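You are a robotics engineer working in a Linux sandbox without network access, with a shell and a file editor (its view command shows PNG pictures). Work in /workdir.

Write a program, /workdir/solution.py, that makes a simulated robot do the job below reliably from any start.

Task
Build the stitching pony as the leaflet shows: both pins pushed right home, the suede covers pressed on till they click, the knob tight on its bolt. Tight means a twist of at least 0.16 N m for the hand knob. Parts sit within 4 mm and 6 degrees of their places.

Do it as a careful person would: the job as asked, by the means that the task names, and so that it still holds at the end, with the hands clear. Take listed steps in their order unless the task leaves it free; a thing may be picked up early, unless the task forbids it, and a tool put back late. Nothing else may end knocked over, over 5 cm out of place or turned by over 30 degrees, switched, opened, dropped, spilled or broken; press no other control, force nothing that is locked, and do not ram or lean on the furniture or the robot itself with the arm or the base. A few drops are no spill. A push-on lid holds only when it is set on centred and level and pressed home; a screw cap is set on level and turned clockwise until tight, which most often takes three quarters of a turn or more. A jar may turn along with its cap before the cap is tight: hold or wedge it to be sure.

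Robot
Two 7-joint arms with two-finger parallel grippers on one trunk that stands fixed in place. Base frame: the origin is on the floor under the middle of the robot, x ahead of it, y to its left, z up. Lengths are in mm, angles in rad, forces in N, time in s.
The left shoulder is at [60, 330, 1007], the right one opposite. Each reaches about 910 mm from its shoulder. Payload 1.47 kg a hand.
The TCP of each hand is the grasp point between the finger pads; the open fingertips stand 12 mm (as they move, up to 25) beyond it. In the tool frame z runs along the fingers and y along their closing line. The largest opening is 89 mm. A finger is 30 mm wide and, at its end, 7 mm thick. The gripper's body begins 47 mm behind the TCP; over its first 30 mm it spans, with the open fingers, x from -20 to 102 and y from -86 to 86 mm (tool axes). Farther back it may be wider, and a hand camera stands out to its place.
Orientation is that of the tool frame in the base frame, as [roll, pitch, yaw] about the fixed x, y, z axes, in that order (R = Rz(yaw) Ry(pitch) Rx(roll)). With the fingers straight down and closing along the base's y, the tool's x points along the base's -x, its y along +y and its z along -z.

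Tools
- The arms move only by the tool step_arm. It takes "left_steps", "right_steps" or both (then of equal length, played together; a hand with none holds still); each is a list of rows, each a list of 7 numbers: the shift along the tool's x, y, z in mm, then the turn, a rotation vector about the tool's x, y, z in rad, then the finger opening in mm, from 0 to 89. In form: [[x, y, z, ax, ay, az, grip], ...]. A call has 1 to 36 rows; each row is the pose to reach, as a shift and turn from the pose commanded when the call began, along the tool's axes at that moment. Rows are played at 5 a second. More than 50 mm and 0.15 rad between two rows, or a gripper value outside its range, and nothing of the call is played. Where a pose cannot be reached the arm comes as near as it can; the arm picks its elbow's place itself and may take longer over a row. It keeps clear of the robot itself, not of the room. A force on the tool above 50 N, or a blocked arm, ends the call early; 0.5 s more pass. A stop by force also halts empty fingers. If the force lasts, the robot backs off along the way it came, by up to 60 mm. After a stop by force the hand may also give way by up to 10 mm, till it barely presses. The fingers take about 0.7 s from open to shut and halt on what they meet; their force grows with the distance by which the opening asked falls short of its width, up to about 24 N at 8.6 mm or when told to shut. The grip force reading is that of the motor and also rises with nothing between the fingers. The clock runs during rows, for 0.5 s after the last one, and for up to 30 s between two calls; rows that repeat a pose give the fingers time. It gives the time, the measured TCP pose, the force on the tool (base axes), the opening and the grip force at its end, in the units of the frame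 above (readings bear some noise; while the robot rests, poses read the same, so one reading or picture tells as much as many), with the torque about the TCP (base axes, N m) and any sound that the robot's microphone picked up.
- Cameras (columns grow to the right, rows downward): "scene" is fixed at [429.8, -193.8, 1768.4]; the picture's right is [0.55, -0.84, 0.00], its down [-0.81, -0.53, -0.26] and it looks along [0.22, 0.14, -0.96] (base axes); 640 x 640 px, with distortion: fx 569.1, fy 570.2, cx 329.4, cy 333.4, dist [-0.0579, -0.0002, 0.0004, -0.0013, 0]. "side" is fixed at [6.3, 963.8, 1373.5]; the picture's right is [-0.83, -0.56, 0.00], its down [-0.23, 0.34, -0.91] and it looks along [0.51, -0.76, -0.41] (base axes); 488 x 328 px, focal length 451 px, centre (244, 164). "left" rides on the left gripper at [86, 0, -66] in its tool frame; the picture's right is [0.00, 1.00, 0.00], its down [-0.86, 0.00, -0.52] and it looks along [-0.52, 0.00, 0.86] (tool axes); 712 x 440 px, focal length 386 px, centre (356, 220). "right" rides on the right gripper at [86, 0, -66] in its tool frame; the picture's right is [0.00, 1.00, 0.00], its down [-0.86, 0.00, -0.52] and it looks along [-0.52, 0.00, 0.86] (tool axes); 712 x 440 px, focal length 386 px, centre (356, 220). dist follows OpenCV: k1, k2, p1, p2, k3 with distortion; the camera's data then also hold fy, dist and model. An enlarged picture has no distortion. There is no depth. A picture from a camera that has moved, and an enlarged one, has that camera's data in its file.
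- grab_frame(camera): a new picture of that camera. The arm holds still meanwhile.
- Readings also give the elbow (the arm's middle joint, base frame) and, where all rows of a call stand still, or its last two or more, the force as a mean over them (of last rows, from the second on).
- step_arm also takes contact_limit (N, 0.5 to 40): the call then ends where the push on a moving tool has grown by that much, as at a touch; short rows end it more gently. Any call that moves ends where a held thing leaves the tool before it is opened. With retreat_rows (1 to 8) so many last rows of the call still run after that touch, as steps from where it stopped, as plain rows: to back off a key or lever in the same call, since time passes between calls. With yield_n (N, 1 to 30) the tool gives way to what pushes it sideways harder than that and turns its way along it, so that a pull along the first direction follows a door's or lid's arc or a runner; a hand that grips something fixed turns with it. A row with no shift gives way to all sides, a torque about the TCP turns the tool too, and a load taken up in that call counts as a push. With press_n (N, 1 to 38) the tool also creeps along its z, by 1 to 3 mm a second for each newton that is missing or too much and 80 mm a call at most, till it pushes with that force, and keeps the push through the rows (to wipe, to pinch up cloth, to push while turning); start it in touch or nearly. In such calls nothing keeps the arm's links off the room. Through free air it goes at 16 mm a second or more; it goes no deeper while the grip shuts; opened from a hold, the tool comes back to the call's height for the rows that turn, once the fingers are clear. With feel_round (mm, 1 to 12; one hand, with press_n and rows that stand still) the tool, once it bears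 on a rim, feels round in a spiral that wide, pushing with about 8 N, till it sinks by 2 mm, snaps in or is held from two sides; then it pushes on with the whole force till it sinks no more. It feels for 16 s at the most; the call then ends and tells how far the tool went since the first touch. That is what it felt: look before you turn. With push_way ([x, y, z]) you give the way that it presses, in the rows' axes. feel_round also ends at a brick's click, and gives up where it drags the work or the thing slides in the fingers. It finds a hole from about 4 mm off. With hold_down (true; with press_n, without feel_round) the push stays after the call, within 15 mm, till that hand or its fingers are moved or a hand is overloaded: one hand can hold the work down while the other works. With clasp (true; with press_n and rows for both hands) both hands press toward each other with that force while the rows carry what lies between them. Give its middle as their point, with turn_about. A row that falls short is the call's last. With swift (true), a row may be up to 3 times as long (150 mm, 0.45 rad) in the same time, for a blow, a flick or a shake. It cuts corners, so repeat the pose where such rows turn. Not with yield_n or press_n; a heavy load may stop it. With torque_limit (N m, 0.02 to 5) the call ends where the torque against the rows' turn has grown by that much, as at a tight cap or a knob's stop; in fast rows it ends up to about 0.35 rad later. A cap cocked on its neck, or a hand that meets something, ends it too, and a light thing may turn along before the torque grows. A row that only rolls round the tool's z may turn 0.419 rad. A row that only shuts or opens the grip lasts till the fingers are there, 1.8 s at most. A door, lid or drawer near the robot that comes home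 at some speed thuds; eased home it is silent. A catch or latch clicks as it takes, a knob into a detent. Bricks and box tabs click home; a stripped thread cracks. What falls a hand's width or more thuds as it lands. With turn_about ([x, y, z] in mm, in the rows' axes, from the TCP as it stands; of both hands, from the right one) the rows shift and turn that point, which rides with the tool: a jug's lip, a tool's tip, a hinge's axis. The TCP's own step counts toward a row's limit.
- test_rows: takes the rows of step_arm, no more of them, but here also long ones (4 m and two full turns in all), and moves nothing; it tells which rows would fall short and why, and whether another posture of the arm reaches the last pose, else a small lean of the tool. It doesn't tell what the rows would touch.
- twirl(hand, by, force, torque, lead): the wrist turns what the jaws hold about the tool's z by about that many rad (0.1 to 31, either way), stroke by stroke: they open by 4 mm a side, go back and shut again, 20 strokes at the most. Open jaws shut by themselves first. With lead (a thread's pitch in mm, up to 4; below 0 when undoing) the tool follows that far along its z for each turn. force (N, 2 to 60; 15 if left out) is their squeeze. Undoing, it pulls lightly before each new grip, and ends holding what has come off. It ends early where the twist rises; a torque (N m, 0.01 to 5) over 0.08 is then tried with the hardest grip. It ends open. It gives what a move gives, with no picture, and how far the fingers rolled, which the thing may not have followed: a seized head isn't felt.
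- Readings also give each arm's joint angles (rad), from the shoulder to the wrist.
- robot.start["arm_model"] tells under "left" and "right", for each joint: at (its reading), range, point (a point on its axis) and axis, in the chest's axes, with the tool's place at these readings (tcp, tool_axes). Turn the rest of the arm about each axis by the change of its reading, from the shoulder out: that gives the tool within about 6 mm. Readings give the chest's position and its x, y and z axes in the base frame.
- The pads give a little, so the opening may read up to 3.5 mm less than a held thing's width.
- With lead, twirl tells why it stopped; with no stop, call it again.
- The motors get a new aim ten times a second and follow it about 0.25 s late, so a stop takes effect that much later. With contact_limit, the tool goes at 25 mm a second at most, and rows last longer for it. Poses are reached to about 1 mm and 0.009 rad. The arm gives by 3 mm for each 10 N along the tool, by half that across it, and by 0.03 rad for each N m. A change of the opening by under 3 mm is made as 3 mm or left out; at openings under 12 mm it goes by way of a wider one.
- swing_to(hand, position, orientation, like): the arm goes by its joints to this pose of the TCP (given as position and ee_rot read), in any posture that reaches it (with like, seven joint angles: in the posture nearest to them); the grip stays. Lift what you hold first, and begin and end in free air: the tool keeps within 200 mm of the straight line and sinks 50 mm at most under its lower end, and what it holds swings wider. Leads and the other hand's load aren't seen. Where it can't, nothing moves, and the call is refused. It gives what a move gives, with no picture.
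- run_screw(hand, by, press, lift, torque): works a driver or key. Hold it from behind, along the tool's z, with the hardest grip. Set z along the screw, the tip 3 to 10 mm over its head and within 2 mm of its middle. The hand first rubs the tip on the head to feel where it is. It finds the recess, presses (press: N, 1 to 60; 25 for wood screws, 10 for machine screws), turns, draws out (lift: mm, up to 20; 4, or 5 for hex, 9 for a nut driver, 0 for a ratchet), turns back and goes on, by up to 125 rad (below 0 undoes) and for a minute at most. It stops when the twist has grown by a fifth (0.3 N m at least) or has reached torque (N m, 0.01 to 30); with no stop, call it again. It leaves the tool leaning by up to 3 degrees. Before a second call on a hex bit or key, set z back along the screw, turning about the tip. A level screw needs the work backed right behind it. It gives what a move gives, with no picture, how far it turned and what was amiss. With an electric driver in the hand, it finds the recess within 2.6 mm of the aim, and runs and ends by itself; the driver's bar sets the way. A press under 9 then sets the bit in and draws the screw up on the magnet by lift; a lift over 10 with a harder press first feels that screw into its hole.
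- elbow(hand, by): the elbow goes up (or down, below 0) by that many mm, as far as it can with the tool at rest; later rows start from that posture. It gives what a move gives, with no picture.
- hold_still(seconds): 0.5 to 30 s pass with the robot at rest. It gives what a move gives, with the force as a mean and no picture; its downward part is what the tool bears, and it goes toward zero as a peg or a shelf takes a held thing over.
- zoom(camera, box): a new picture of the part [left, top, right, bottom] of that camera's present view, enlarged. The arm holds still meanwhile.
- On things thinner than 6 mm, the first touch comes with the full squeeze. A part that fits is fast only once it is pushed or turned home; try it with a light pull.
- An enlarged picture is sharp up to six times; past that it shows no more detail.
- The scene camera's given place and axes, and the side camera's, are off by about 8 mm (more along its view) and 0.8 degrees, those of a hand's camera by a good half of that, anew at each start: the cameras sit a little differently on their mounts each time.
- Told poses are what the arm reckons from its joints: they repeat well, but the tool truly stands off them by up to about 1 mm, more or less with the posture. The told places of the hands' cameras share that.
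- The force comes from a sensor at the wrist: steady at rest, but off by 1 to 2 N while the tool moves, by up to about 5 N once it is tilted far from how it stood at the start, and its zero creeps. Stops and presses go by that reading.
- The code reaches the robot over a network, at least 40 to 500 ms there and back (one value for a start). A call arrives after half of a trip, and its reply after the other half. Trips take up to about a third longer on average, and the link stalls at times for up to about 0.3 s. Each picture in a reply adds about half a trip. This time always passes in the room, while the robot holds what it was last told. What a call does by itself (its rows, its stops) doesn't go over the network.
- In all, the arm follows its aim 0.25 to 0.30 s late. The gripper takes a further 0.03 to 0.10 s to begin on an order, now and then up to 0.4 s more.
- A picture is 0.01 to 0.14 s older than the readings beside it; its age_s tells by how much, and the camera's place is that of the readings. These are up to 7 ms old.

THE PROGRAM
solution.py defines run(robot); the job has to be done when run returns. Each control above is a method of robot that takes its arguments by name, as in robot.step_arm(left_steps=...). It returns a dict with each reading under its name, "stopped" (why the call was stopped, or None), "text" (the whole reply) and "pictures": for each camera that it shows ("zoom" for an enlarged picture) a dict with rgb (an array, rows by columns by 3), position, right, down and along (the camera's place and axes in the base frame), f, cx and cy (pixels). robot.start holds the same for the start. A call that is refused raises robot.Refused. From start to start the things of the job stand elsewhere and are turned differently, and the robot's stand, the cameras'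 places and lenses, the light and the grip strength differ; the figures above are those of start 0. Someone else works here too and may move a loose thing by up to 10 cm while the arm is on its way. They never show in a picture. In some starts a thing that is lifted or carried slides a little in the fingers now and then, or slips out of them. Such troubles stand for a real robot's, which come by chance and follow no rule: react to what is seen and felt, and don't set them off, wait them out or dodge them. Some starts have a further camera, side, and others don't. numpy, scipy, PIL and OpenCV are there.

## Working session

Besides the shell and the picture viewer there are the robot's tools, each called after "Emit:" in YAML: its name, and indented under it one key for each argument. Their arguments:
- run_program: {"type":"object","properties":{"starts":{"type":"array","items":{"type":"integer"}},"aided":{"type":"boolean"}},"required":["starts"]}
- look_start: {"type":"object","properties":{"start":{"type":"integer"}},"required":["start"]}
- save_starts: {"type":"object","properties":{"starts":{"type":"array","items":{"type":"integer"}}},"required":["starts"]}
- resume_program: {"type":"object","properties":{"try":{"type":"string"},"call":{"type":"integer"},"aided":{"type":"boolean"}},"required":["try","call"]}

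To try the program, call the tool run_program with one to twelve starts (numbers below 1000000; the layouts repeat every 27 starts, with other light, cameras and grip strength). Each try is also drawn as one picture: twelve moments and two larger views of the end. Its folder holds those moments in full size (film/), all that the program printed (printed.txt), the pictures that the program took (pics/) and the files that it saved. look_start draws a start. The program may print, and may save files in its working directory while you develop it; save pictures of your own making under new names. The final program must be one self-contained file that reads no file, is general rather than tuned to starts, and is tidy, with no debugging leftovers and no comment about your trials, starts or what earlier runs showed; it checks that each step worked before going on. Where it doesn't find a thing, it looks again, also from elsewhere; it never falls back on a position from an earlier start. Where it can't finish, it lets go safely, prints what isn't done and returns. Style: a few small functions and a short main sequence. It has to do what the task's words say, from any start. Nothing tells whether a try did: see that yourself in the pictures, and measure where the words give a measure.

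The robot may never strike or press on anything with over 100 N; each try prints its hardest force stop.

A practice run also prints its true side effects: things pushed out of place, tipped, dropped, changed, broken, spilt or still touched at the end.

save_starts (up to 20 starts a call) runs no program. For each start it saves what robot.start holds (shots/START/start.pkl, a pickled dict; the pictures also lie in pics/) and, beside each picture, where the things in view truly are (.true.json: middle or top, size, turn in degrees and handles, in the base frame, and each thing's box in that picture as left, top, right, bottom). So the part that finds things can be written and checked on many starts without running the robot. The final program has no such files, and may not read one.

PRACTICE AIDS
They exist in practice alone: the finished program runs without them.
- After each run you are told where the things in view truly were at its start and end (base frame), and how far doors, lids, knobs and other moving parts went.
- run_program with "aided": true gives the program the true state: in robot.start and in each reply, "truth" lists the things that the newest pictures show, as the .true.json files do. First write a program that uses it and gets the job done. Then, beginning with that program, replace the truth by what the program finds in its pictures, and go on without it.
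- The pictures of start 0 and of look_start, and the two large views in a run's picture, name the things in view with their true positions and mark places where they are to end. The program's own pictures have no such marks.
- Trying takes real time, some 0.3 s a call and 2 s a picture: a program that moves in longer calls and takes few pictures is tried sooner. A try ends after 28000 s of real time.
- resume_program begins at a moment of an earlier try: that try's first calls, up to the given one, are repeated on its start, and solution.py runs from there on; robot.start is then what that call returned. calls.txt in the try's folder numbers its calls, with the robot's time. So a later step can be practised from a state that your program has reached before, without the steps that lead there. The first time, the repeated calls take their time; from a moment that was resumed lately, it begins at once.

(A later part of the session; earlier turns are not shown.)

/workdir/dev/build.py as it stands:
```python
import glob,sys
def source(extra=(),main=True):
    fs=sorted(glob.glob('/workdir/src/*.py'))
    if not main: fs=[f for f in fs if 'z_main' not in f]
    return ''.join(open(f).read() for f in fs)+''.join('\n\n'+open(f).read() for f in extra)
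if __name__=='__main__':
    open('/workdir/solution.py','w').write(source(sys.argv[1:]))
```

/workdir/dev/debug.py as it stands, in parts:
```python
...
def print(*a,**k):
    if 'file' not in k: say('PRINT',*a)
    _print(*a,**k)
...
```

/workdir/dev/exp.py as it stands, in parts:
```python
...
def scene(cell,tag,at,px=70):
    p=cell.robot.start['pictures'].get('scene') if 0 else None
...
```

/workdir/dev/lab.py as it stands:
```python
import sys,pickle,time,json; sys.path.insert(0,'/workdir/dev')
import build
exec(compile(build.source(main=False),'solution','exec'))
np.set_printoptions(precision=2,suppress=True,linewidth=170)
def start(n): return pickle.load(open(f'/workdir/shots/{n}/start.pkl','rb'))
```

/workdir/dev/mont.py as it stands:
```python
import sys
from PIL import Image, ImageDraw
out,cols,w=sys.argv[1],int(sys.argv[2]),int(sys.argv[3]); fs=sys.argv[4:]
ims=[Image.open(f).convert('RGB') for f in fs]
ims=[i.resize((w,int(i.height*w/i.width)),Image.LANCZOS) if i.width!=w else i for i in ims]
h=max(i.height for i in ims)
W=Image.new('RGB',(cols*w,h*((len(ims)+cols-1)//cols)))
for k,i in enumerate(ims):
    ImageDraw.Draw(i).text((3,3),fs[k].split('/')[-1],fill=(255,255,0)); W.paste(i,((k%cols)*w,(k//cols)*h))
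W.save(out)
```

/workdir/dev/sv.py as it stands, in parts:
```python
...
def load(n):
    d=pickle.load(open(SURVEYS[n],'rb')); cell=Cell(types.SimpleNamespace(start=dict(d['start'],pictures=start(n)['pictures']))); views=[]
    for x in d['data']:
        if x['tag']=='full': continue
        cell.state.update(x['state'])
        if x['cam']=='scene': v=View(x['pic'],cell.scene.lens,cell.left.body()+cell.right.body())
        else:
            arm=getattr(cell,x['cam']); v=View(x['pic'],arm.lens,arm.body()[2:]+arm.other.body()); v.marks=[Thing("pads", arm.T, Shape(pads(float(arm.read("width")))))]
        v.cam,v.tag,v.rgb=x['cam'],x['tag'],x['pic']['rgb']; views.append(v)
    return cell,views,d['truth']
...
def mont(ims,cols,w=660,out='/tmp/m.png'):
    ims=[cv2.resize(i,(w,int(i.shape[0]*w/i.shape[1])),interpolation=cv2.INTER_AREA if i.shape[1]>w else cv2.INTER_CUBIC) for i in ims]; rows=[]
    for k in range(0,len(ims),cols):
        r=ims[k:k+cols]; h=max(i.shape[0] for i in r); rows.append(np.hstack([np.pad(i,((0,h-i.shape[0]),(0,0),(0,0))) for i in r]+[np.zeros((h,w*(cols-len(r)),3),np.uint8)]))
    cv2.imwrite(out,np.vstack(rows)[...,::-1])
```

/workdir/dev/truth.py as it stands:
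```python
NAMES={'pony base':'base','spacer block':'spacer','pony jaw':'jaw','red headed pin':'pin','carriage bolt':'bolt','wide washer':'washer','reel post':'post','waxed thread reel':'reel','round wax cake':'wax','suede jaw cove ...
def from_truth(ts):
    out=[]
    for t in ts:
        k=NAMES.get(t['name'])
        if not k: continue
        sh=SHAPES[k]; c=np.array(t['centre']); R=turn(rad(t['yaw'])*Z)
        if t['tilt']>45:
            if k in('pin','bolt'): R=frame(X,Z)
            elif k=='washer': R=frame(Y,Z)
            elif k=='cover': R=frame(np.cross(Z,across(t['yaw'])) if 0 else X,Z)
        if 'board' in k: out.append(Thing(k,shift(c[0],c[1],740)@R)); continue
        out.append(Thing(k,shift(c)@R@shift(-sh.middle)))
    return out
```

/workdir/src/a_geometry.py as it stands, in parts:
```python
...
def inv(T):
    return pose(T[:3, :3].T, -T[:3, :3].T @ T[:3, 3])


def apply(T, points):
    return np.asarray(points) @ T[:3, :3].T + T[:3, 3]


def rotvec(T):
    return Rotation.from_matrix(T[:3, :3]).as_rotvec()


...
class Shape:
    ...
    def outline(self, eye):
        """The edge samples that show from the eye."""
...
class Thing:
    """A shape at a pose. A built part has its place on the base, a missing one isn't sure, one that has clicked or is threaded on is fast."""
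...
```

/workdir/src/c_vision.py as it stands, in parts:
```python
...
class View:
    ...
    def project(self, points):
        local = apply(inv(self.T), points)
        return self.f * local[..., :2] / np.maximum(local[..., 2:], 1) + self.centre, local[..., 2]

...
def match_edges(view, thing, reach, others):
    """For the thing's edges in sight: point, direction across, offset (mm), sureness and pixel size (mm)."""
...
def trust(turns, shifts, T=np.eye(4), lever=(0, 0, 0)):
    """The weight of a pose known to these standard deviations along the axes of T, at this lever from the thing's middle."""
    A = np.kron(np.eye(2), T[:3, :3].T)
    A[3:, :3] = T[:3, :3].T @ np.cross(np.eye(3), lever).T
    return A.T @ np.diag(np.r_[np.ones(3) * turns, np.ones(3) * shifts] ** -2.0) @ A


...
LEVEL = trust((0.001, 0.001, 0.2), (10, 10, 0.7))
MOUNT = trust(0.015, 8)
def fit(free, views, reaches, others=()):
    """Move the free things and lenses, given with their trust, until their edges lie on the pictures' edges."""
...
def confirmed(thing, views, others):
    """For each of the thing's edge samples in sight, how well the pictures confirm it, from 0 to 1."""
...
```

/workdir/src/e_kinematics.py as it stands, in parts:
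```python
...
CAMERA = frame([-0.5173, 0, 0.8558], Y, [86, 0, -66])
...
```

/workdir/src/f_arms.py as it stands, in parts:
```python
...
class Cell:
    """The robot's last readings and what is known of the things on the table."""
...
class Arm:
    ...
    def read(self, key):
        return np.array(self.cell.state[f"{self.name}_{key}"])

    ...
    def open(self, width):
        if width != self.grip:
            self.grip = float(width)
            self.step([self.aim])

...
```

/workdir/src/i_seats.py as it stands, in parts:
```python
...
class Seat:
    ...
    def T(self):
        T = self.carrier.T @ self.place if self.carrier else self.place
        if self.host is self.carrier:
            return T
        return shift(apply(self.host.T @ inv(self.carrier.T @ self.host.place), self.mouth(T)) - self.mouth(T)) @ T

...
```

View /tmp/m.png

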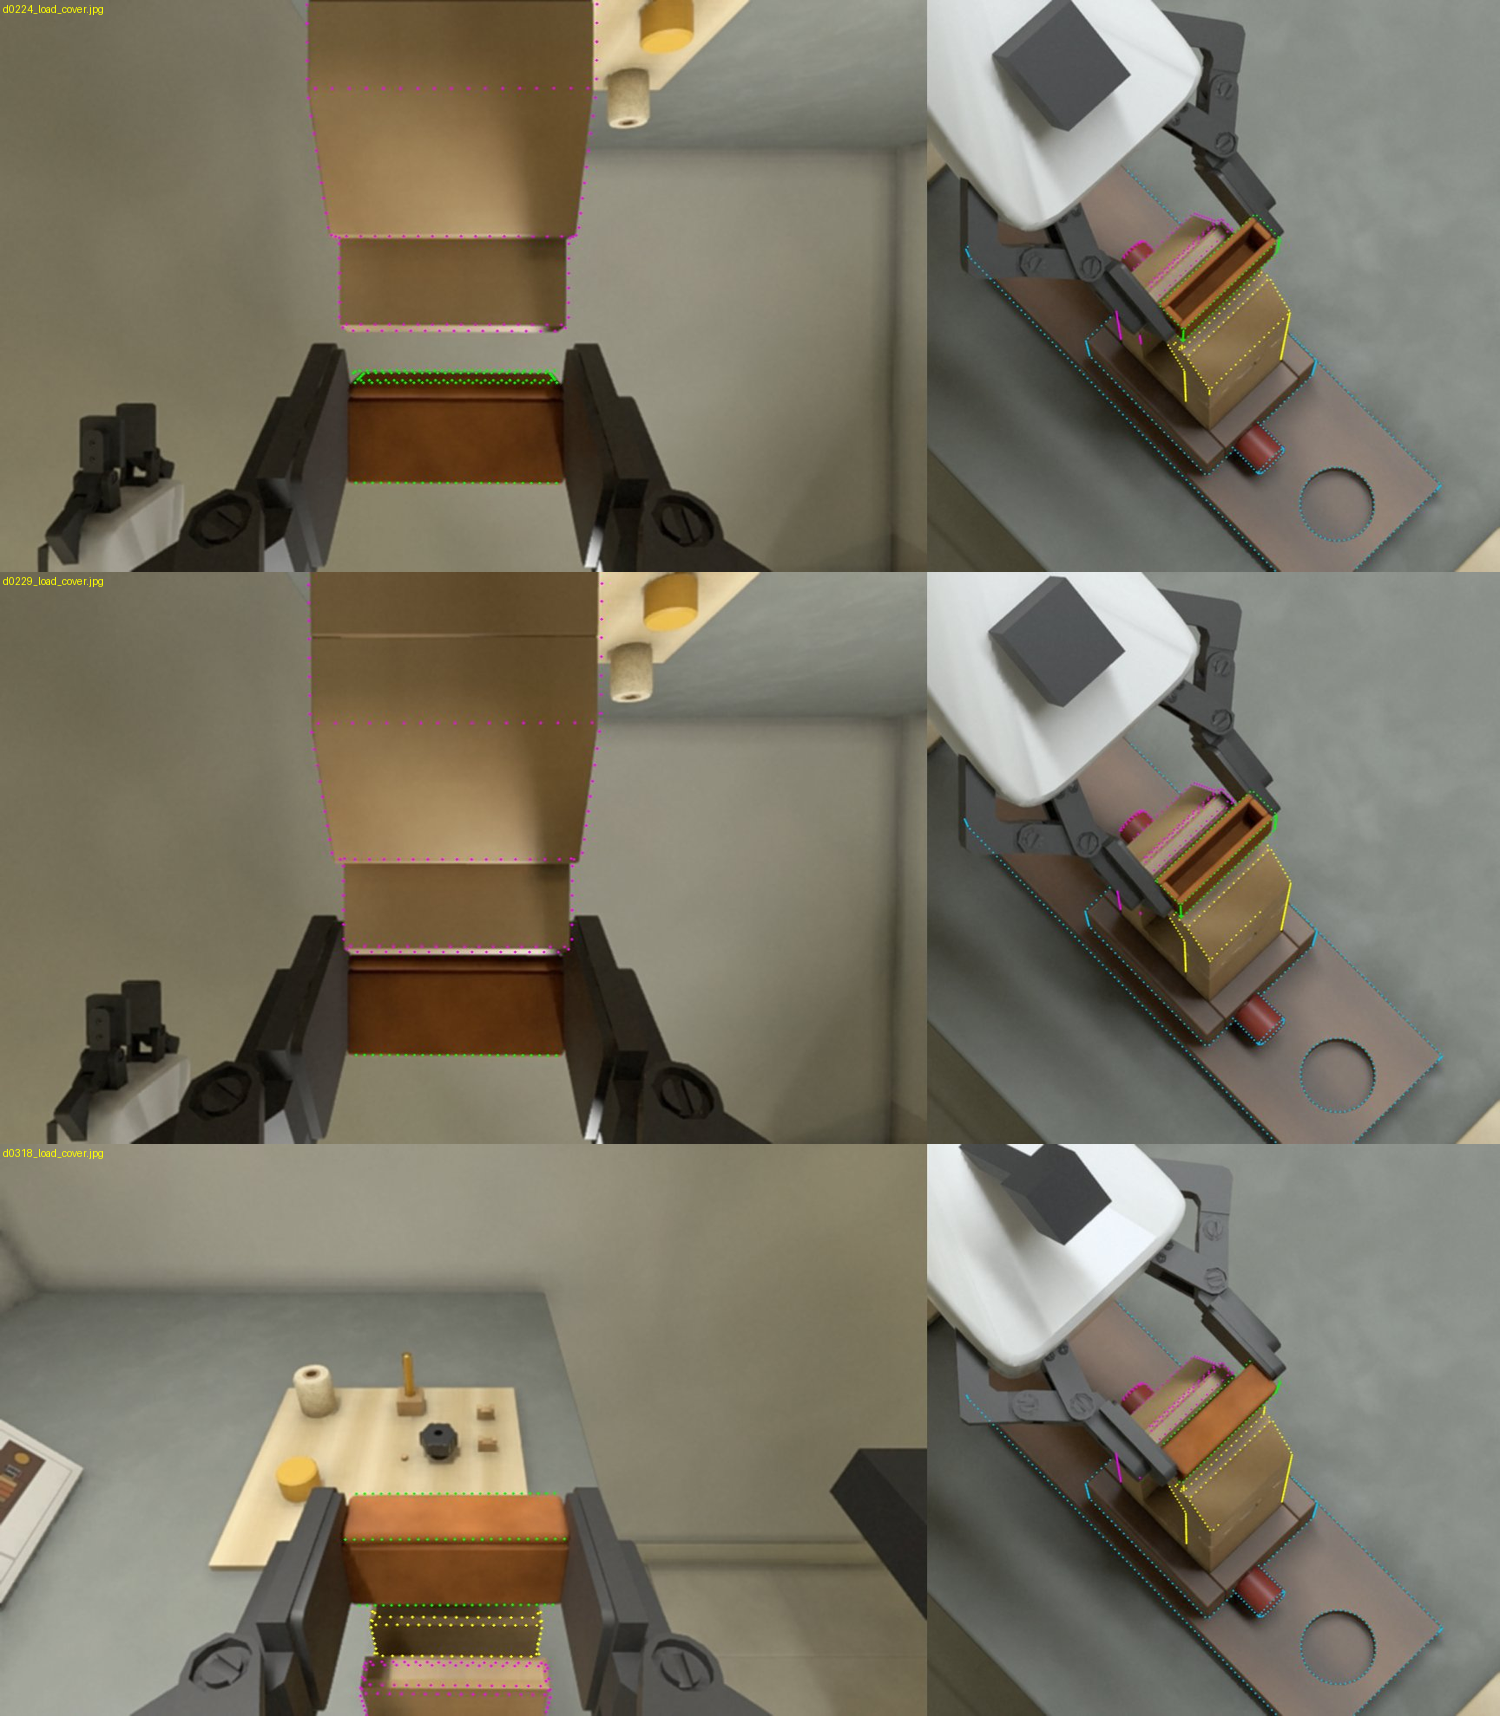

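```bash
cd /workdir/runs/029_start6; python3 - <<'E'
import cv2,numpy as np
a=cv2.imread('d0213_find_cover.jpg'); b=cv2.imread('d0370_load_bolt.jpg'); c=cv2.imread('d0361_load_bolt.jpg')
print(a.shape,b.shape,c.shape)
W=1700
f=lambda i:cv2.resize(i,(W,i.shape[0]*W//i.shape[1]),interpolation=cv2.INTER_AREA)
cv2.imwrite('/tmp/m.png',np.vstack([f(a),f(b)]))
E
```

```text
(660, 2136, 3) (660, 1728, 3) (660, 1068, 3)
```

View /tmp/m.png

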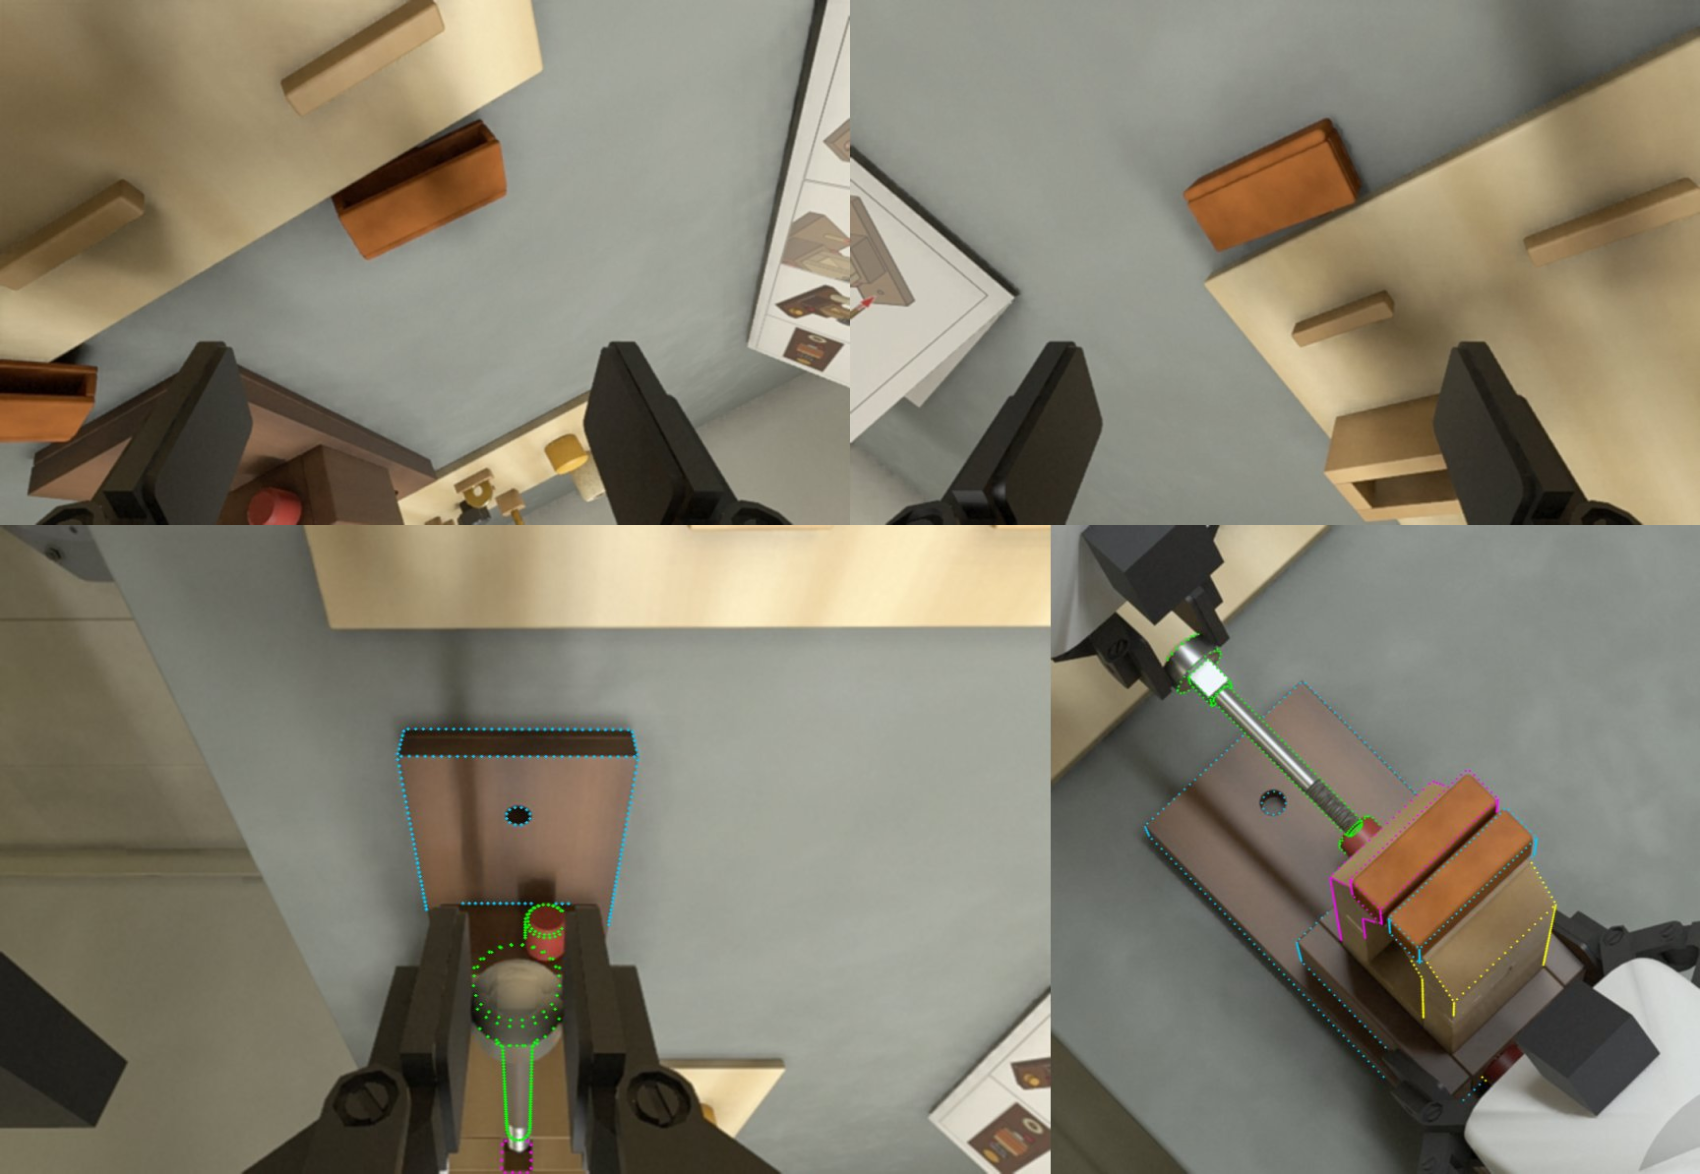

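```bash
cd /workdir; export OMP_NUM_THREADS=1 OPENBLAS_NUM_THREADS=1; python3 - <<'E'
import pickle,glob,numpy as np
np.set_printoptions(precision=2,suppress=True,linewidth=200)
exec(open('/workdir/dev/lab.py').read())
import types
for n in sorted(int(f.split('/')[1]) for f in glob.glob('shots/*/start.pkl')):
    s=start(n); c=Cell(types.SimpleNamespace(start=s))
    o=f'{n} '
    for k in('left','right'):
        p=s['pictures'][k]; a=getattr(c,k)
        o+=f"{k} f={p['f']:.0f} c=({p['cx']:.0f},{p['cy']:.0f}) {p['rgb'].shape[:2]} dist={p.get('dist')} mount {a.mount[:3,3]} {np.degrees(rotvec(inv(CAMERA)@a.mount))} | "
    print(o, s['pictures']['scene'].get('model'))
E
ls runs/029_start17/pics | head -20; cat runs/029_start17/log.txt | cut -c1-200 | head -50
```

```text
0 left f=386 c=(356,220) (440, 712) dist=None mount [ 87.    -0.39 -66.9 ] [ 0.03  0.09 -0.04] | right f=386 c=(356,220) (440, 712) dist=None mount [ 86.37  -0.5  -66.97] [ 0.01  0.01 -0.04] |  radial
1 left f=386 c=(356,220) (440, 712) dist=None mount [ 85.77   0.08 -67.17] [ 0.02 -0.06 -0.02] | right f=386 c=(356,220) (440, 712) dist=None mount [ 86.4    0.64 -67.  ] [-0.1   0.03 -0.08] |  radial
2 left f=386 c=(356,220) (440, 712) dist=None mount [ 86.7    0.48 -67.1 ] [-0.09  0.03 -0.03] | right f=386 c=(356,220) (440, 712) dist=None mount [ 87.1   -0.32 -67.  ] [-0.05  0.03 -0.05] |  radial
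3 left f=386 c=(356,220) (440, 712) dist=None mount [ 86.8    0.02 -66.7 ] [-0.02  0.03  0.01] | right f=386 c=(356,220) (440, 712) dist=None mount [ 86.4   -0.59 -66.8 ] [-0.01  0.01  0.04] |  radial
4 left f=386 c=(356,220) (440, 712) dist=None mount [ 85.7    0.44 -66.86] [ 0. -0.  0.] | right f=386 c=(356,220) (440, 712) dist=None mount [ 86.7    0.68 -67.1 ] [ 0.    0.02 -0.09] |  radial
5 left f=386 c=(356,220) (440, 712) dist=None mount [ 86.13   0.68 -67.09] [ 0.15 -0.05 -0.07] | right f=386 c=(356,220) (440, 712) dist=None mount [ 87.5    0.07 -66.9 ] [ 0.02  0.02 -0.11] |  radial
6 left f=386 c=(356,220) (440, 712) dist=None mount [ 85.9    0.01 -66.8 ] [0.03 0.04 0.05] | right f=386 c=(356,220) (440, 712) dist=None mount [ 86.27   0.8  -66.77] [0.08 0.04 0.05] |  radial
7 left f=386 c=(356,220) (440, 712) dist=None mount [ 86.6    0.32 -66.8 ] [ 0.   -0.1  -0.07] | right f=386 c=(356,220) (440, 712) dist=None mount [ 87.07  -0.19 -67.07] [ 0.09 -0.13 -0.06] |  radial
8 left f=386 c=(356,220) (440, 712) dist=None mount [ 86.2    0.44 -67.  ] [ 0.01  0.02 -0.05] | right f=386 c=(356,220) (440, 712) dist=None mount [ 87.07  -0.45 -66.98] [ 0.04 -0.05 -0.05] |  radial
9 left f=386 c=(356,220) (440, 712) dist=None mount [ 86.7    0.19 -66.36] [ 0.11 -0.02 -0.01] | right f=386 c=(356,220) (440, 712) dist=None mount [ 86.4   -0.28 -66.9 ] [0.09 0.04 0.  ] |  radial
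10 left f=386 c=(356,220) (440, 712) dist=None mount [ 86.83   0.06 -66.73] [ 0.01 -0.03  0.01] | right f=386 c=(356,220) (440, 712) dist=None mount [ 86.5  -0.7 -66.8] [0.08 0.03 0.01] |  radial
11 left f=386 c=(356,220) (440, 712) dist=None mount [ 86.2    0.11 -66.5 ] [ 0.03 -0.07  0.01] | right f=386 c=(356,220) (440, 712) dist=None mount [ 86.7    0.45 -66.5 ] [ 0.03 -0.1  -0.02] |  radial
12 left f=386 c=(356,220) (440, 712) dist=None mount [ 86.6    0.28 -66.7 ] [ 0.03  0.06 -0.01] | right f=386 c=(356,220) (440, 712) dist=None mount [ 86.17  -0.7  -66.77] [ 0.03  0.13 -0.06] |  radial
13 left f=386 c=(356,220) (440, 712) dist=None mount [ 86.6   -0.7  -66.86] [ 0.11  0.05 -0.02] | right f=386 c=(356,220) (440, 712) dist=None mount [ 85.8    0.11 -67.2 ] [ 0.11 -0.1  -0.01] |  radial
14 left f=386 c=(356,220) (440, 712) dist=None mount [ 86.1    0.39 -66.5 ] [-0.04  0.04 -0.1 ] | right f=386 c=(356,220) (440, 712) dist=None mount [ 87.1    0.32 -66.6 ] [-0.07  0.1   0.02] |  radial
15 left f=386 c=(356,220) (440, 712) dist=None mount [ 85.97   0.11 -67.13] [0.02 0.   0.03] | right f=386 c=(356,220) (440, 712) dist=None mount [ 86.4    0.88 -66.9 ] [-0.05  0.01  0.02] |  radial
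16 left f=386 c=(356,220) (440, 712) dist=None mount [ 86.63   0.37 -66.89] [0.08 0.02 0.01] | right f=386 c=(356,220) (440, 712) dist=None mount [ 87.1    0.01 -66.8 ] [0.16 0.04 0.07] |  radial
17 left f=386 c=(356,220) (440, 712) dist=None mount [ 86.3  -0.  -66.8] [-0.04  0.11  0.13] | right f=386 c=(356,220) (440, 712) dist=None mount [ 87.1    0.41 -66.4 ] [0.02 0.04 0.15] |  radial
18 left f=386 c=(356,220) (440, 712) dist=None mount [ 86.27  -0.33 -66.57] [ 0.05 -0.1   0.02] | right f=386 c=(356,220) (440, 712) dist=None mount [ 86.27   0.76 -66.87] [ 0.09 -0.2  -0.  ] |  radial
19 left f=386 c=(356,220) (440, 712) dist=None mount [ 86.87   0.03 -66.97] [0.08 0.07 0.07] | right f=386 c=(356,220) (440, 712) dist=None mount [ 86.3   -0.59 -66.9 ] [0.02 0.02 0.11] |  radial
27 left f=386 c=(356,220) (440, 712) dist=None mount [ 86.63   0.47 -66.63] [-0.07 -0.02 -0.09] | right f=386 c=(356,220) (440, 712) dist=None mount [ 86.97  -0.13 -66.77] [-0.04  0.01 -0.11] |  radial
28 left f=386 c=(356,220) (440, 712) dist=None mount [ 86.8    0.31 -66.9 ] [-0.03  0.06 -0.04] | right f=386 c=(356,220) (440, 712) dist=None mount [ 87.1   -0.49 -66.9 ] [-0.08  0.05  0.02] |  radial
000_left.json
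000_left.png
000_right.json
000_right.png
000_scene.json
000_scene.png
000_side.json
000_side.png
005_zoom.json
005_zoom.png
006_zoom.json
006_zoom.png
007_zoom.json
007_zoom.png
008_zoom.json
008_zoom.png
011_left.json
011_left.png
013_left.json
013_left.png
[3 12s c1] find board [662.7 247.9 744.4] up [0.0, -0.0, 1.0] 0.77 1 views
[3 12s c1] find board [ 687.  -328.9  744.5] up [0.0, 0.0, 1.0] 0.63 1 views
[3 12s c1] find base [715.8 -42.2 769. ] up [-0.0, -0.0, 1.0] 0.86 1 views true[ 0.8  7.8 -0. ]
[3 12s c1] find leaflet [1063.  -172.9  874. ] up [-0.0, 0.0, 1.0] 0.76 1 views
[31 54s c6] find base [716.2 -49.  767.5] up [-0.0, 0.0, 1.0] 0.80 16 views true[ 1.2  1.  -1.5]
[31 54s c7] find parts board [ 685.6 -339.6  752.2] up [0.0, 0.0, 1.0] 0.74 8 views true[ 0.6  0.4 -1.8]
[31 54s c7] find jaw board [663.  240.7 756.8] up [0.0, 0.0, 1.0] 0.65 8 views true[ 2.   0.7 -1.2]
[31 54s c8] find leaflet [1059.2 -181.1  874.8] up [-0.0, 0.0, 1.0] 0.63 16 views
[31 54s c12] find jaw [694.6 242.2 846.3] up [-0.01, -0.01, 1.0] 0.66 15 views true[-0.4 -0.8  2.3]
[31 54s c16] find jaw [750.2 295.7 845.2] up [0.0, 0.03, 1.0] 0.68 15 views true[ 0.2 -0.3  1.2]
[31 54s c18] find spacer [ 813.1 -106.5  767.3] up [0.0, 0.01, 1.0] 0.77 15 views true[ 1.1 -0.5 -0.7]
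[31 54s c21] find cover [853.4 129.3 748.5] up [1.0, 0.01, 0.01] 0.73 15 views true[1.4 0.3 1.5]
[31 54s c23] find cover [655.7 155.8 758.9] up [-0.05, 0.0, 1.0] 0.81 15 views true[ 1.7  0.8 -2.1]
[31 54s c26] find knob [ 666.9 -364.7  761.4] up [-0.05, -0.05, 1.0] 0.76 15 views true[-0.1  0.3 -0.6]
[31 54s c27] find wax [ 761.8 -360.6  762.8] up [0.01, 0.03, 1.0] 0.74 15 views true[-0.2  0.4  0.8]
[31 54s c30] find reel [ 744.2 -427.6  772.4] up [0.02, -0.01, 1.0] 0.68 15 views true[-0.8  0.4  0.4]
[31 54s c32] find post [ 669.2 -418.8  783.9] up [-0.01, -0.02, 1.0] 0.71 15 views true[-0.8  1.2 -0.1]
[31 54s c34] find washer [ 670.2 -264.1  761.3] up [0.94, -0.34, 0.02] 0.77 15 views true[ 0.2  0.9 -1.7]
[31 54s c37] find pin [ 589.5 -381.1  762.3] up [1.0, 0.03, 0.0] 0.71 15 views true[-0.5  1.9 -2.7]
[31 54s c40] find pin [641.4 290.2 764.5] up [1.0, 0.02, 0.01] 0.73 15 views true[ 1.4  0.2 -0.5]
[31 54s c43] find bolt [568.2 256.  763.7] up [1.0, 0.04, -0.01] 0.72 15 views true[ 1.2  0.  -1.3]
[31 54s c44] checkpoint 31
[31 54s c44] LAY_BASE
[31 54s c44]  LOCATE base
[35 92s c44]   find base [713.  -47.6 769.7] up [-0.0, 0.0, 1.0] 0.70 2 views true[-2.   2.4  0.7]
[35 92s c47]  grip base right price 2.0 w 75.5 z [0.0, 0.26, -0.97] -> [-0.0, 0.26, -0.97] local [ 0.2  0.  46.7]
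[38 99s c47]  recheck base d[ 0.7 -0.2 -0.4] r[-0.3  0.4  0.1] share 0.52/477 1 views true[-1.3  2.2  0.3]
[41 104s c47]   width 75.9 F [0.8 0.2 0.1]
[43 106s c47]  load base tool d [-8.4  0.1  0.3] r [-0.6  1.6 -0.2] share 0.92/313 true[-1.2 -5.7 -2.4]
[43 106s c47]  PUT base STAGE [598.6 -49.5 740. ] up[0. 0. 1.]
[45 108s c48]   load base tool d [ 0.  -0.  -0.1] r [-0. -0. -0.] share 0.89/313 true[-0.7 -6.3 -2.3]
[47 112s c48]     > stopped in row 6 (right hand): CONTACT
[47 112s c48]   push 5 short -1.6 side [-0.2  0.1  0. ] F [ 0.4 -0.1 -2.5] w 75.9 stopped
[48 112s c48]   load base tool d [0.1 0.  0.1] r [-0.3  1.1  0.1] share 0.91/311 true[-1.2 -5.6 -1.8]
[51 115s c48]   recheck base d[0.4 1.7 0.4] r[ 0.1  0.1 -0. ] share 0.94/505 1 views true[-0.7 -3.9 -1.4]
[51 115s c48]   rest base short -1.3 fast False
[51 115s c48] LAY_BASE
[51 115s c48]  LOCATE base
[52 119s c48]   swing right ended 1.1 rad off [-1.   0.9  1.2  1.9  0.1  0.8 -1.7] [-0.2  0.4  0.2  1.9  1.   1.2 -2.2]
[54 123s c49]   swing right ended 0.9 rad off [-0.5 -0.1  1.1  2.4  0.   0.3 -1.2] [ 0.3 -0.   0.2  2.4 -0.1  0.3 -1.1]
[55 123s c49]   find base [599.  -43.7 769.2] up [-0.03, 0.0, 1.0] 0.83 2 views true[-0.  -0.7  0.2]
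[55 123s c49] checkpoint 55
[55 123s c49] INSTALL spacer
[55 123s c49]  LOCATE spacer
[58 131s c50]   swing right ended 0.6 rad off [-0.2  0.9  0.5  1.7 -0.3 -0.   0.5] [-0.1  0.8  0.5  1.7  0.3 -0.  -0.1]
[59 131s c51]   find spacer [ 806.3 -106.5  772.5] up [-0.02, -0.05, -1.0] 0.58 2 views true[-5.7 -0.5  4.5]
[62 141s c51]   swing right ended 0.5 rad off [ 0.8  0.2 -0.5  2.3 -0.1 -0.3 -0.1] [ 0.6  0.2 -0.2  2.3  0.4 -0.3 -0.6]
[67 147s c53]   find spacer [ 811.  -106.7  769.4] up [-0.02, -0.01, 1.0] 0.85 4 views true[-1.  -0.7  1.4]
[68 152s c53]   swing right ended 0.6 rad off [ 0.9  1.  -0.6  1.4 -0.4  0.6  0.1] [ 0.5  0.9 -0.   1.3 -1.   0.8  0.4]
[70 157s c54]   swing right ended 0.9 rad off [-0.4  1.   0.8  1.8  0.2 -0.3 -0.8] [-0.3  1.   0.5  1.8 -0.6 -0.3  0.1]
```

```bash
cd /workdir; export OMP_NUM_THREADS=1 OPENBLAS_NUM_THREADS=1; python3 - <<'E'
exec(open('/workdir/dev/lab.py').read())
for r in('029_start17','029_start6'):
    d=pickle.load(open(f'runs/{r}/ck31.pkl','rb'))
    for a in d['arms']+[d['scene']]: print(r,a[0][:3,3],np.degrees(rotvec(a[0])))
import glob
for f in sorted(glob.glob('/tmp/st*.pkl')):
    try:
        d=pickle.load(open(f,'rb')); print(f,[ (a[0][:3,3].round(1).tolist(),np.degrees(rotvec(a[0])).round(1).tolist()) for a in d['lens'][:2]])
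    except Exception as e: print(f,e)
E
head -12 runs/029_start17/calls.txt | cut -c1-150; ls runs/029_start17/pics | grep png | head -30 | tr '\n' ' '; cd runs/029_start17;  python3 ../../dev/mont.py /tmp/m.png 2 900 d0038_re_base.jpg d0043_load_base.jpg
```

```text
029_start17 [-3.85  5.75 -1.92] [ 0.58 -0.15  1.01]
029_start17 [-1.92 14.49  4.01] [ 1.17  0.13 -0.14]
029_start17 [-8.03  4.4  -5.42] [0.05 0.78 0.08]
029_start6 [ 1.98  2.88 -6.6 ] [ 0.19 -0.07 -0.06]
029_start6 [0.14 1.95 5.56] [ 0.33 -0.01  0.25]
029_start6 [ -7.43   8.75 -10.2 ] [-0.42  0.22 -0.57]
/tmp/st10.pkl [([-3.7, 0.9, 2.1], [0.6, -0.2, 0.0]), ([0.0, -1.5, 4.9], [0.5, 0.5, 0.2])]
/tmp/st11.pkl [([0.5, 0.4, 0.4], [0.9, 0.2, 0.1]), ([-2.4, 4.5, 7.3], [0.6, -0.3, 0.1])]
/tmp/st12.pkl [([-2.1, -1.5, -10.5], [0.4, -0.0, 0.1]), ([-6.2, 0.0, 5.8], [0.3, -0.2, 0.3])]
/tmp/st13.pkl [([-0.4, -2.7, -0.1], [0.1, -0.2, -0.5]), ([-3.2, -1.2, -5.0], [0.2, -0.2, -0.0])]
/tmp/st14.pkl [([5.5, 0.7, -8.1], [0.1, 0.3, 0.4]), ([6.2, 5.5, 7.8], [1.0, -0.3, -0.2])]
/tmp/st15.pkl [([-5.9, 0.9, 3.3], [0.2, -0.4, -0.0]), ([2.1, 3.0, -3.0], [0.4, -0.1, -0.1])]
/tmp/st16.pkl [([-1.1, 0.9, 3.1], [-0.1, -0.3, 0.1]), ([-0.4, 1.6, -4.3], [0.4, -0.4, 0.2])]
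/tmp/st18.pkl [([-6.2, 2.6, -2.1], [0.4, -0.3, 0.4]), ([0.7, 5.0, 1.8], [0.4, 0.0, -0.5])]
/tmp/st6.pkl [([1.5, 4.4, -6.3], [0.4, 0.1, -0.0]), ([1.5, 2.5, 5.7], [0.3, -0.1, 0.2])]
/tmp/st7.pkl [([5.1, 6.7, 2.1], [0.6, -0.5, 0.1]), ([-4.2, 1.5, 4.0], [0.4, -0.3, 0.3])]
/tmp/st8.pkl [([2.8, 0.2, 0.2], [-0.0, -0.3, -0.2]), ([-0.0, 0.7, -1.7], [0.7, -0.4, 0.1])]
/tmp/st9.pkl [([-1.0, 0.3, -6.1], [-0.1, 0.1, -0.4]), ([-1.9, 2.6, 0.1], [-0.1, -0.1, -0.1])]
1 6.1 s step_arm
2 12.2 s step_arm
3 12.3 s zoom
4 13.3 s zoom
5 13.5 s zoom
6 13.7 s zoom
7 17.7 s step_arm
8 17.8 s grab_frame
9 20.5 s step_arm
10 20.6 s grab_frame
11 22.9 s step_arm
12 23.0 s grab_frame
000_left.png 000_right.png 000_scene.png 000_side.png 005_zoom.png 006_zoom.png 007_zoom.png 008_zoom.png 011_left.png 013_left.png 016_left.png 018_left.png 021_left.png 023_left.png 027_right.png 030_right.png 032_right.png 034_right.png 037_right.png 040_right.png 043_right.png 045_right.png 049_right.png 055_right.png 058_right.png 061_right.png 065_right.png 067_right.png 070_right.png 072_right.png 
```

View /tmp/m.png

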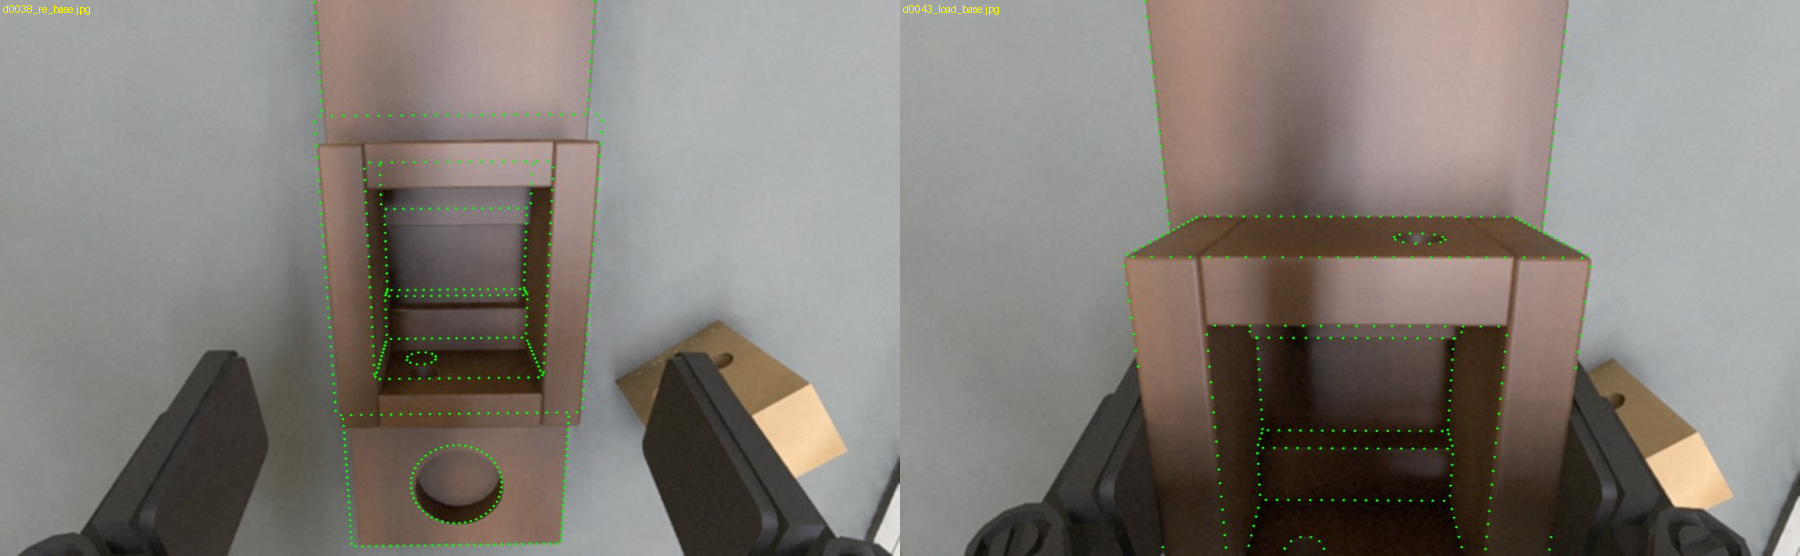

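```bash
mkdir -p /tmp/w; cd /workdir; export OMP_NUM_THREADS=1 OPENBLAS_NUM_THREADS=1; cat > /tmp/w/c1.py <<'E'
exec(open('/workdir/dev/sv.py').read())
for n in map(int,sys.argv[1:]):
    cell,views,truth=load(n); d=pickle.load(open(f'/tmp/st{n}.pkl','rb'))
    things=[Thing(k,T) for k,T in d['things']][:3]; L=[cell.left.lens,cell.right.lens,cell.scene.lens]
    for l,x in zip(L,d['lens']): l.T,l.grey=x
    show=lambda tag: print(n,tag,*[f'{l.T[:3,3].round(1)} {np.degrees(rotvec(l.T)).round(2)}' for l in L[:2]],[round(float(np.mean([confirmed(v.marks[0],[v],[]).mean() if 0 else confirmed(M[v][0],[type('V',(),{})] and [v],[]).mean() for v in views if v.lens is l])),2) for l in L[:2]],[round(float(confirmed(t,views,things).mean()),2) for t in things])
    M={v:v.marks for v in views}
    for v in views: v.blockers=[b for b in v.blockers]
    def padshare(l):
        o=[]
        for v in views:
            if v.lens is l:
                f=match_edges(v,M[v][0],1.2,[]); o.append((f[3]*np.exp(-(f[2]/(0.3+f[4]))**2)).mean())
        return round(float(np.mean(o)),2)
    show=lambda tag: print(n,tag,*[f'{l.T[:3,3].round(1)} {np.degrees(rotvec(l.T)).round(2)}' for l in L[:2]],[padshare(l) for l in L[:2]],[round(float(confirmed(t,views,things).mean()),2) for t in things])
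    show('old   ')
    for v in views: v.marks=[]
    for k in range(4): fit({**{t:LEVEL for t in things},**{l:trust(0.1,100) for l in L}},views,(3,2,1.2,1.2))
    show('nopads')
E
python3 /tmp/w/c1.py 6 7 8 9 & python3 /tmp/w/c1.py 10 11 12 14 > /tmp/w/o2; wait; cat /tmp/w/o2
```

```text
Traceback (most recent call last):
  File "/tmp/w/c1.py", line 16, in <module>
    show('old   ')
    ~~~~^^^^^^^^^^
  File "/tmp/w/c1.py", line 15, in <lambda>
    show=lambda tag: print(n,tag,*[f'{l.T[:3,3].round(1)} {np.degrees(rotvec(l.T)).round(2)}' for l in L[:2]],[padshare(l) for l in L[:2]],[round(float(confirmed(t,views,things).mean()),2) for t in things])
                                                                                                               ~~~~~~~~^^^
  File "/tmp/w/c1.py", line 13, in padshare
    f=match_edges(v,M[v][0],1.2,[]); o.append((f[3]*np.exp(-(f[2]/(0.3+f[4]))**2)).mean())
                                               ~^^^
TypeError: 'NoneType' object is not subscriptable
Traceback (most recent call last):
  File "/tmp/w/c1.py", line 16, in <module>
    show('old   ')
    ~~~~^^^^^^^^^^
  File "/tmp/w/c1.py", line 15, in <lambda>
    show=lambda tag: print(n,tag,*[f'{l.T[:3,3].round(1)} {np.degrees(rotvec(l.T)).round(2)}' for l in L[:2]],[padshare(l) for l in L[:2]],[round(float(confirmed(t,views,things).mean()),2) for t in things])
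                                                                                                               ~~~~~~~~^^^
  File "/tmp/w/c1.py", line 13, in padshare
    f=match_edges(v,M[v][0],1.2,[]); o.append((f[3]*np.exp(-(f[2]/(0.3+f[4]))**2)).mean())
                                               ~^^^
TypeError: 'NoneType' object is not subscriptable
```

```bash
cd /workdir; export OMP_NUM_THREADS=1 OPENBLAS_NUM_THREADS=1; sed -i "s/        cell.state.update(x\['state'\])/        cell.state.update(x['state']); cell.left.T,cell.right.T=cell.left.reading(),cell.right.reading()/" dev/sv.py; python3 /tmp/w/c1.py 6 7 8 9 & python3 /tmp/w/c1.py 10 11 12 14 > /tmp/w/o2; wait; cat /tmp/w/o2
```

```text
6 old    [ 1.5  4.4 -6.3] [ 0.37  0.08 -0.05] [1.5 2.5 5.7] [ 0.32 -0.15  0.24] [0.55, 0.54] [0.88, 0.77, 0.68]
6 nopads [ 1.8  3.8 -6.5] [ 0.28  0.03 -0.02] [1.3 1.5 5.2] [ 0.15 -0.12  0.26] [0.53, 0.48] [0.89, 0.79, 0.69]
7 old    [5.1 6.7 2.1] [ 0.64 -0.46  0.08] [-4.2  1.5  4. ] [ 0.36 -0.29  0.25] [0.36, 0.54] [0.84, 0.78, 0.7]
7 nopads [4.8 4.4 0.3] [ 0.32 -0.39  0.17] [-2.3 -0.   2.6] [ 0.13 -0.55  0.28] [0.53, 0.35] [0.88, 0.81, 0.76]
8 old    [2.8 0.2 0.2] [-0.05 -0.28 -0.19] [-0.   0.7 -1.7] [ 0.71 -0.38  0.14] [0.58, 0.54] [0.91, 0.77, 0.74]
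8 nopads [ 2.6 -0.8 -0.5] [-0.21 -0.23 -0.16] [ 0.  -0.  -2.6] [ 0.55 -0.35  0.19] [0.47, 0.58] [0.92, 0.79, 0.75]
9 old    [-1.   0.3 -6.1] [-0.08  0.12 -0.39] [-1.9  2.6  0.1] [-0.14 -0.06 -0.05] [0.47, 0.63] [0.9, 0.76, 0.74]
9 nopads [-2.  -0.3 -6. ] [-0.16  0.25 -0.38] [-2.4  1.7 -0.3] [-0.26 -0.02 -0.  ] [0.4, 0.49] [0.91, 0.77, 0.74]
10 old    [-3.7  0.9  2.1] [ 0.57 -0.16  0.04] [ 0.  -1.5  4.9] [0.54 0.46 0.23] [0.58, 0.59] [0.86, 0.83, 0.67]
10 nopads [-4.7  0.8  1. ] [ 0.57 -0.07  0.09] [-0.1 -2.1  4.6] [0.42 0.46 0.27] [0.44, 0.53] [0.88, 0.84, 0.69]
11 old    [0.5 0.4 0.4] [0.94 0.18 0.09] [-2.4  4.5  7.3] [ 0.59 -0.25  0.06] [0.56, 0.54] [0.87, 0.77, 0.72]
11 nopads [ 1.2 -1.5 -0.4] [0.57 0.08 0.07] [-2.3  3.2  6.1] [ 0.29 -0.26  0.05] [0.44, 0.42] [0.91, 0.82, 0.75]
12 old    [ -2.1  -1.5 -10.5] [ 0.39 -0.04  0.13] [-6.2  0.   5.8] [ 0.3  -0.25  0.25] [0.59, 0.62] [0.89, 0.77, 0.69]
12 nopads [ -2.6  -2.3 -11.1] [0.26 0.03 0.12] [-5.6 -0.4  5. ] [ 0.21 -0.29  0.26] [0.49, 0.52] [0.9, 0.8, 0.7]
14 old    [ 5.5  0.7 -8.1] [0.08 0.26 0.43] [6.2 5.5 7.8] [ 1.04 -0.27 -0.22] [0.53, 0.36] [0.79, 0.7, 0.67]
14 nopads [ 4.4 -0.1 -9.2] [-0.12  0.37  0.47] [4.3 1.4 4.7] [ 0.23 -0.01 -0.05] [0.39, 0.54] [0.85, 0.79, 0.72]
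```

```bash
cd /workdir; export OMP_NUM_THREADS=1 OPENBLAS_NUM_THREADS=1; cat > /tmp/w/c2.py <<'E'
exec(open('/workdir/dev/sv.py').read())
ims=[]
for n in map(int,sys.argv[1:]):
    cell,views,truth=load(n); d=pickle.load(open(f'/tmp/st{n}.pkl','rb'))
    things=[Thing(k,T) for k,T in d['things']][:3]; L=[cell.left.lens,cell.right.lens,cell.scene.lens]
    for l,x in zip(L,d['lens']): l.T,l.grey=x
    M={v:v.marks for v in views}
    for v in views: v.marks=[]
    for k in range(3): fit({**{t:LEVEL for t in things},**{l:MOUNT for l in L}},views,(3,2,1.2,1.2))
    for c in('left','right'):
        vs=[v for v in views if v.cam==c]; v=vs[0]
        im=np.median([x.rgb for x in vs],axis=0); im=np.clip(255*(im/255.)**0.55,0,255).astype(np.uint8)[260:440,70:250]
        im=cv2.resize(im,None,fx=4,fy=4,interpolation=cv2.INTER_CUBIC); t=M[v][0]
        P=apply(t.T,t.shape.outline(apply(inv(t.T),v.eye))[:,:3]); uv=(v.project(P)[0]-(70,260)+.5)*4-.5
        for u in uv: cv2.circle(im,(int(u[0]*16),int(u[1]*16)),24,(0,255,0),-1,cv2.LINE_AA,4)
        ims.append(im)
mont(ims,4,450)
E
python3 /tmp/w/c2.py 6 7 8 11
```

```text
(no output)
```

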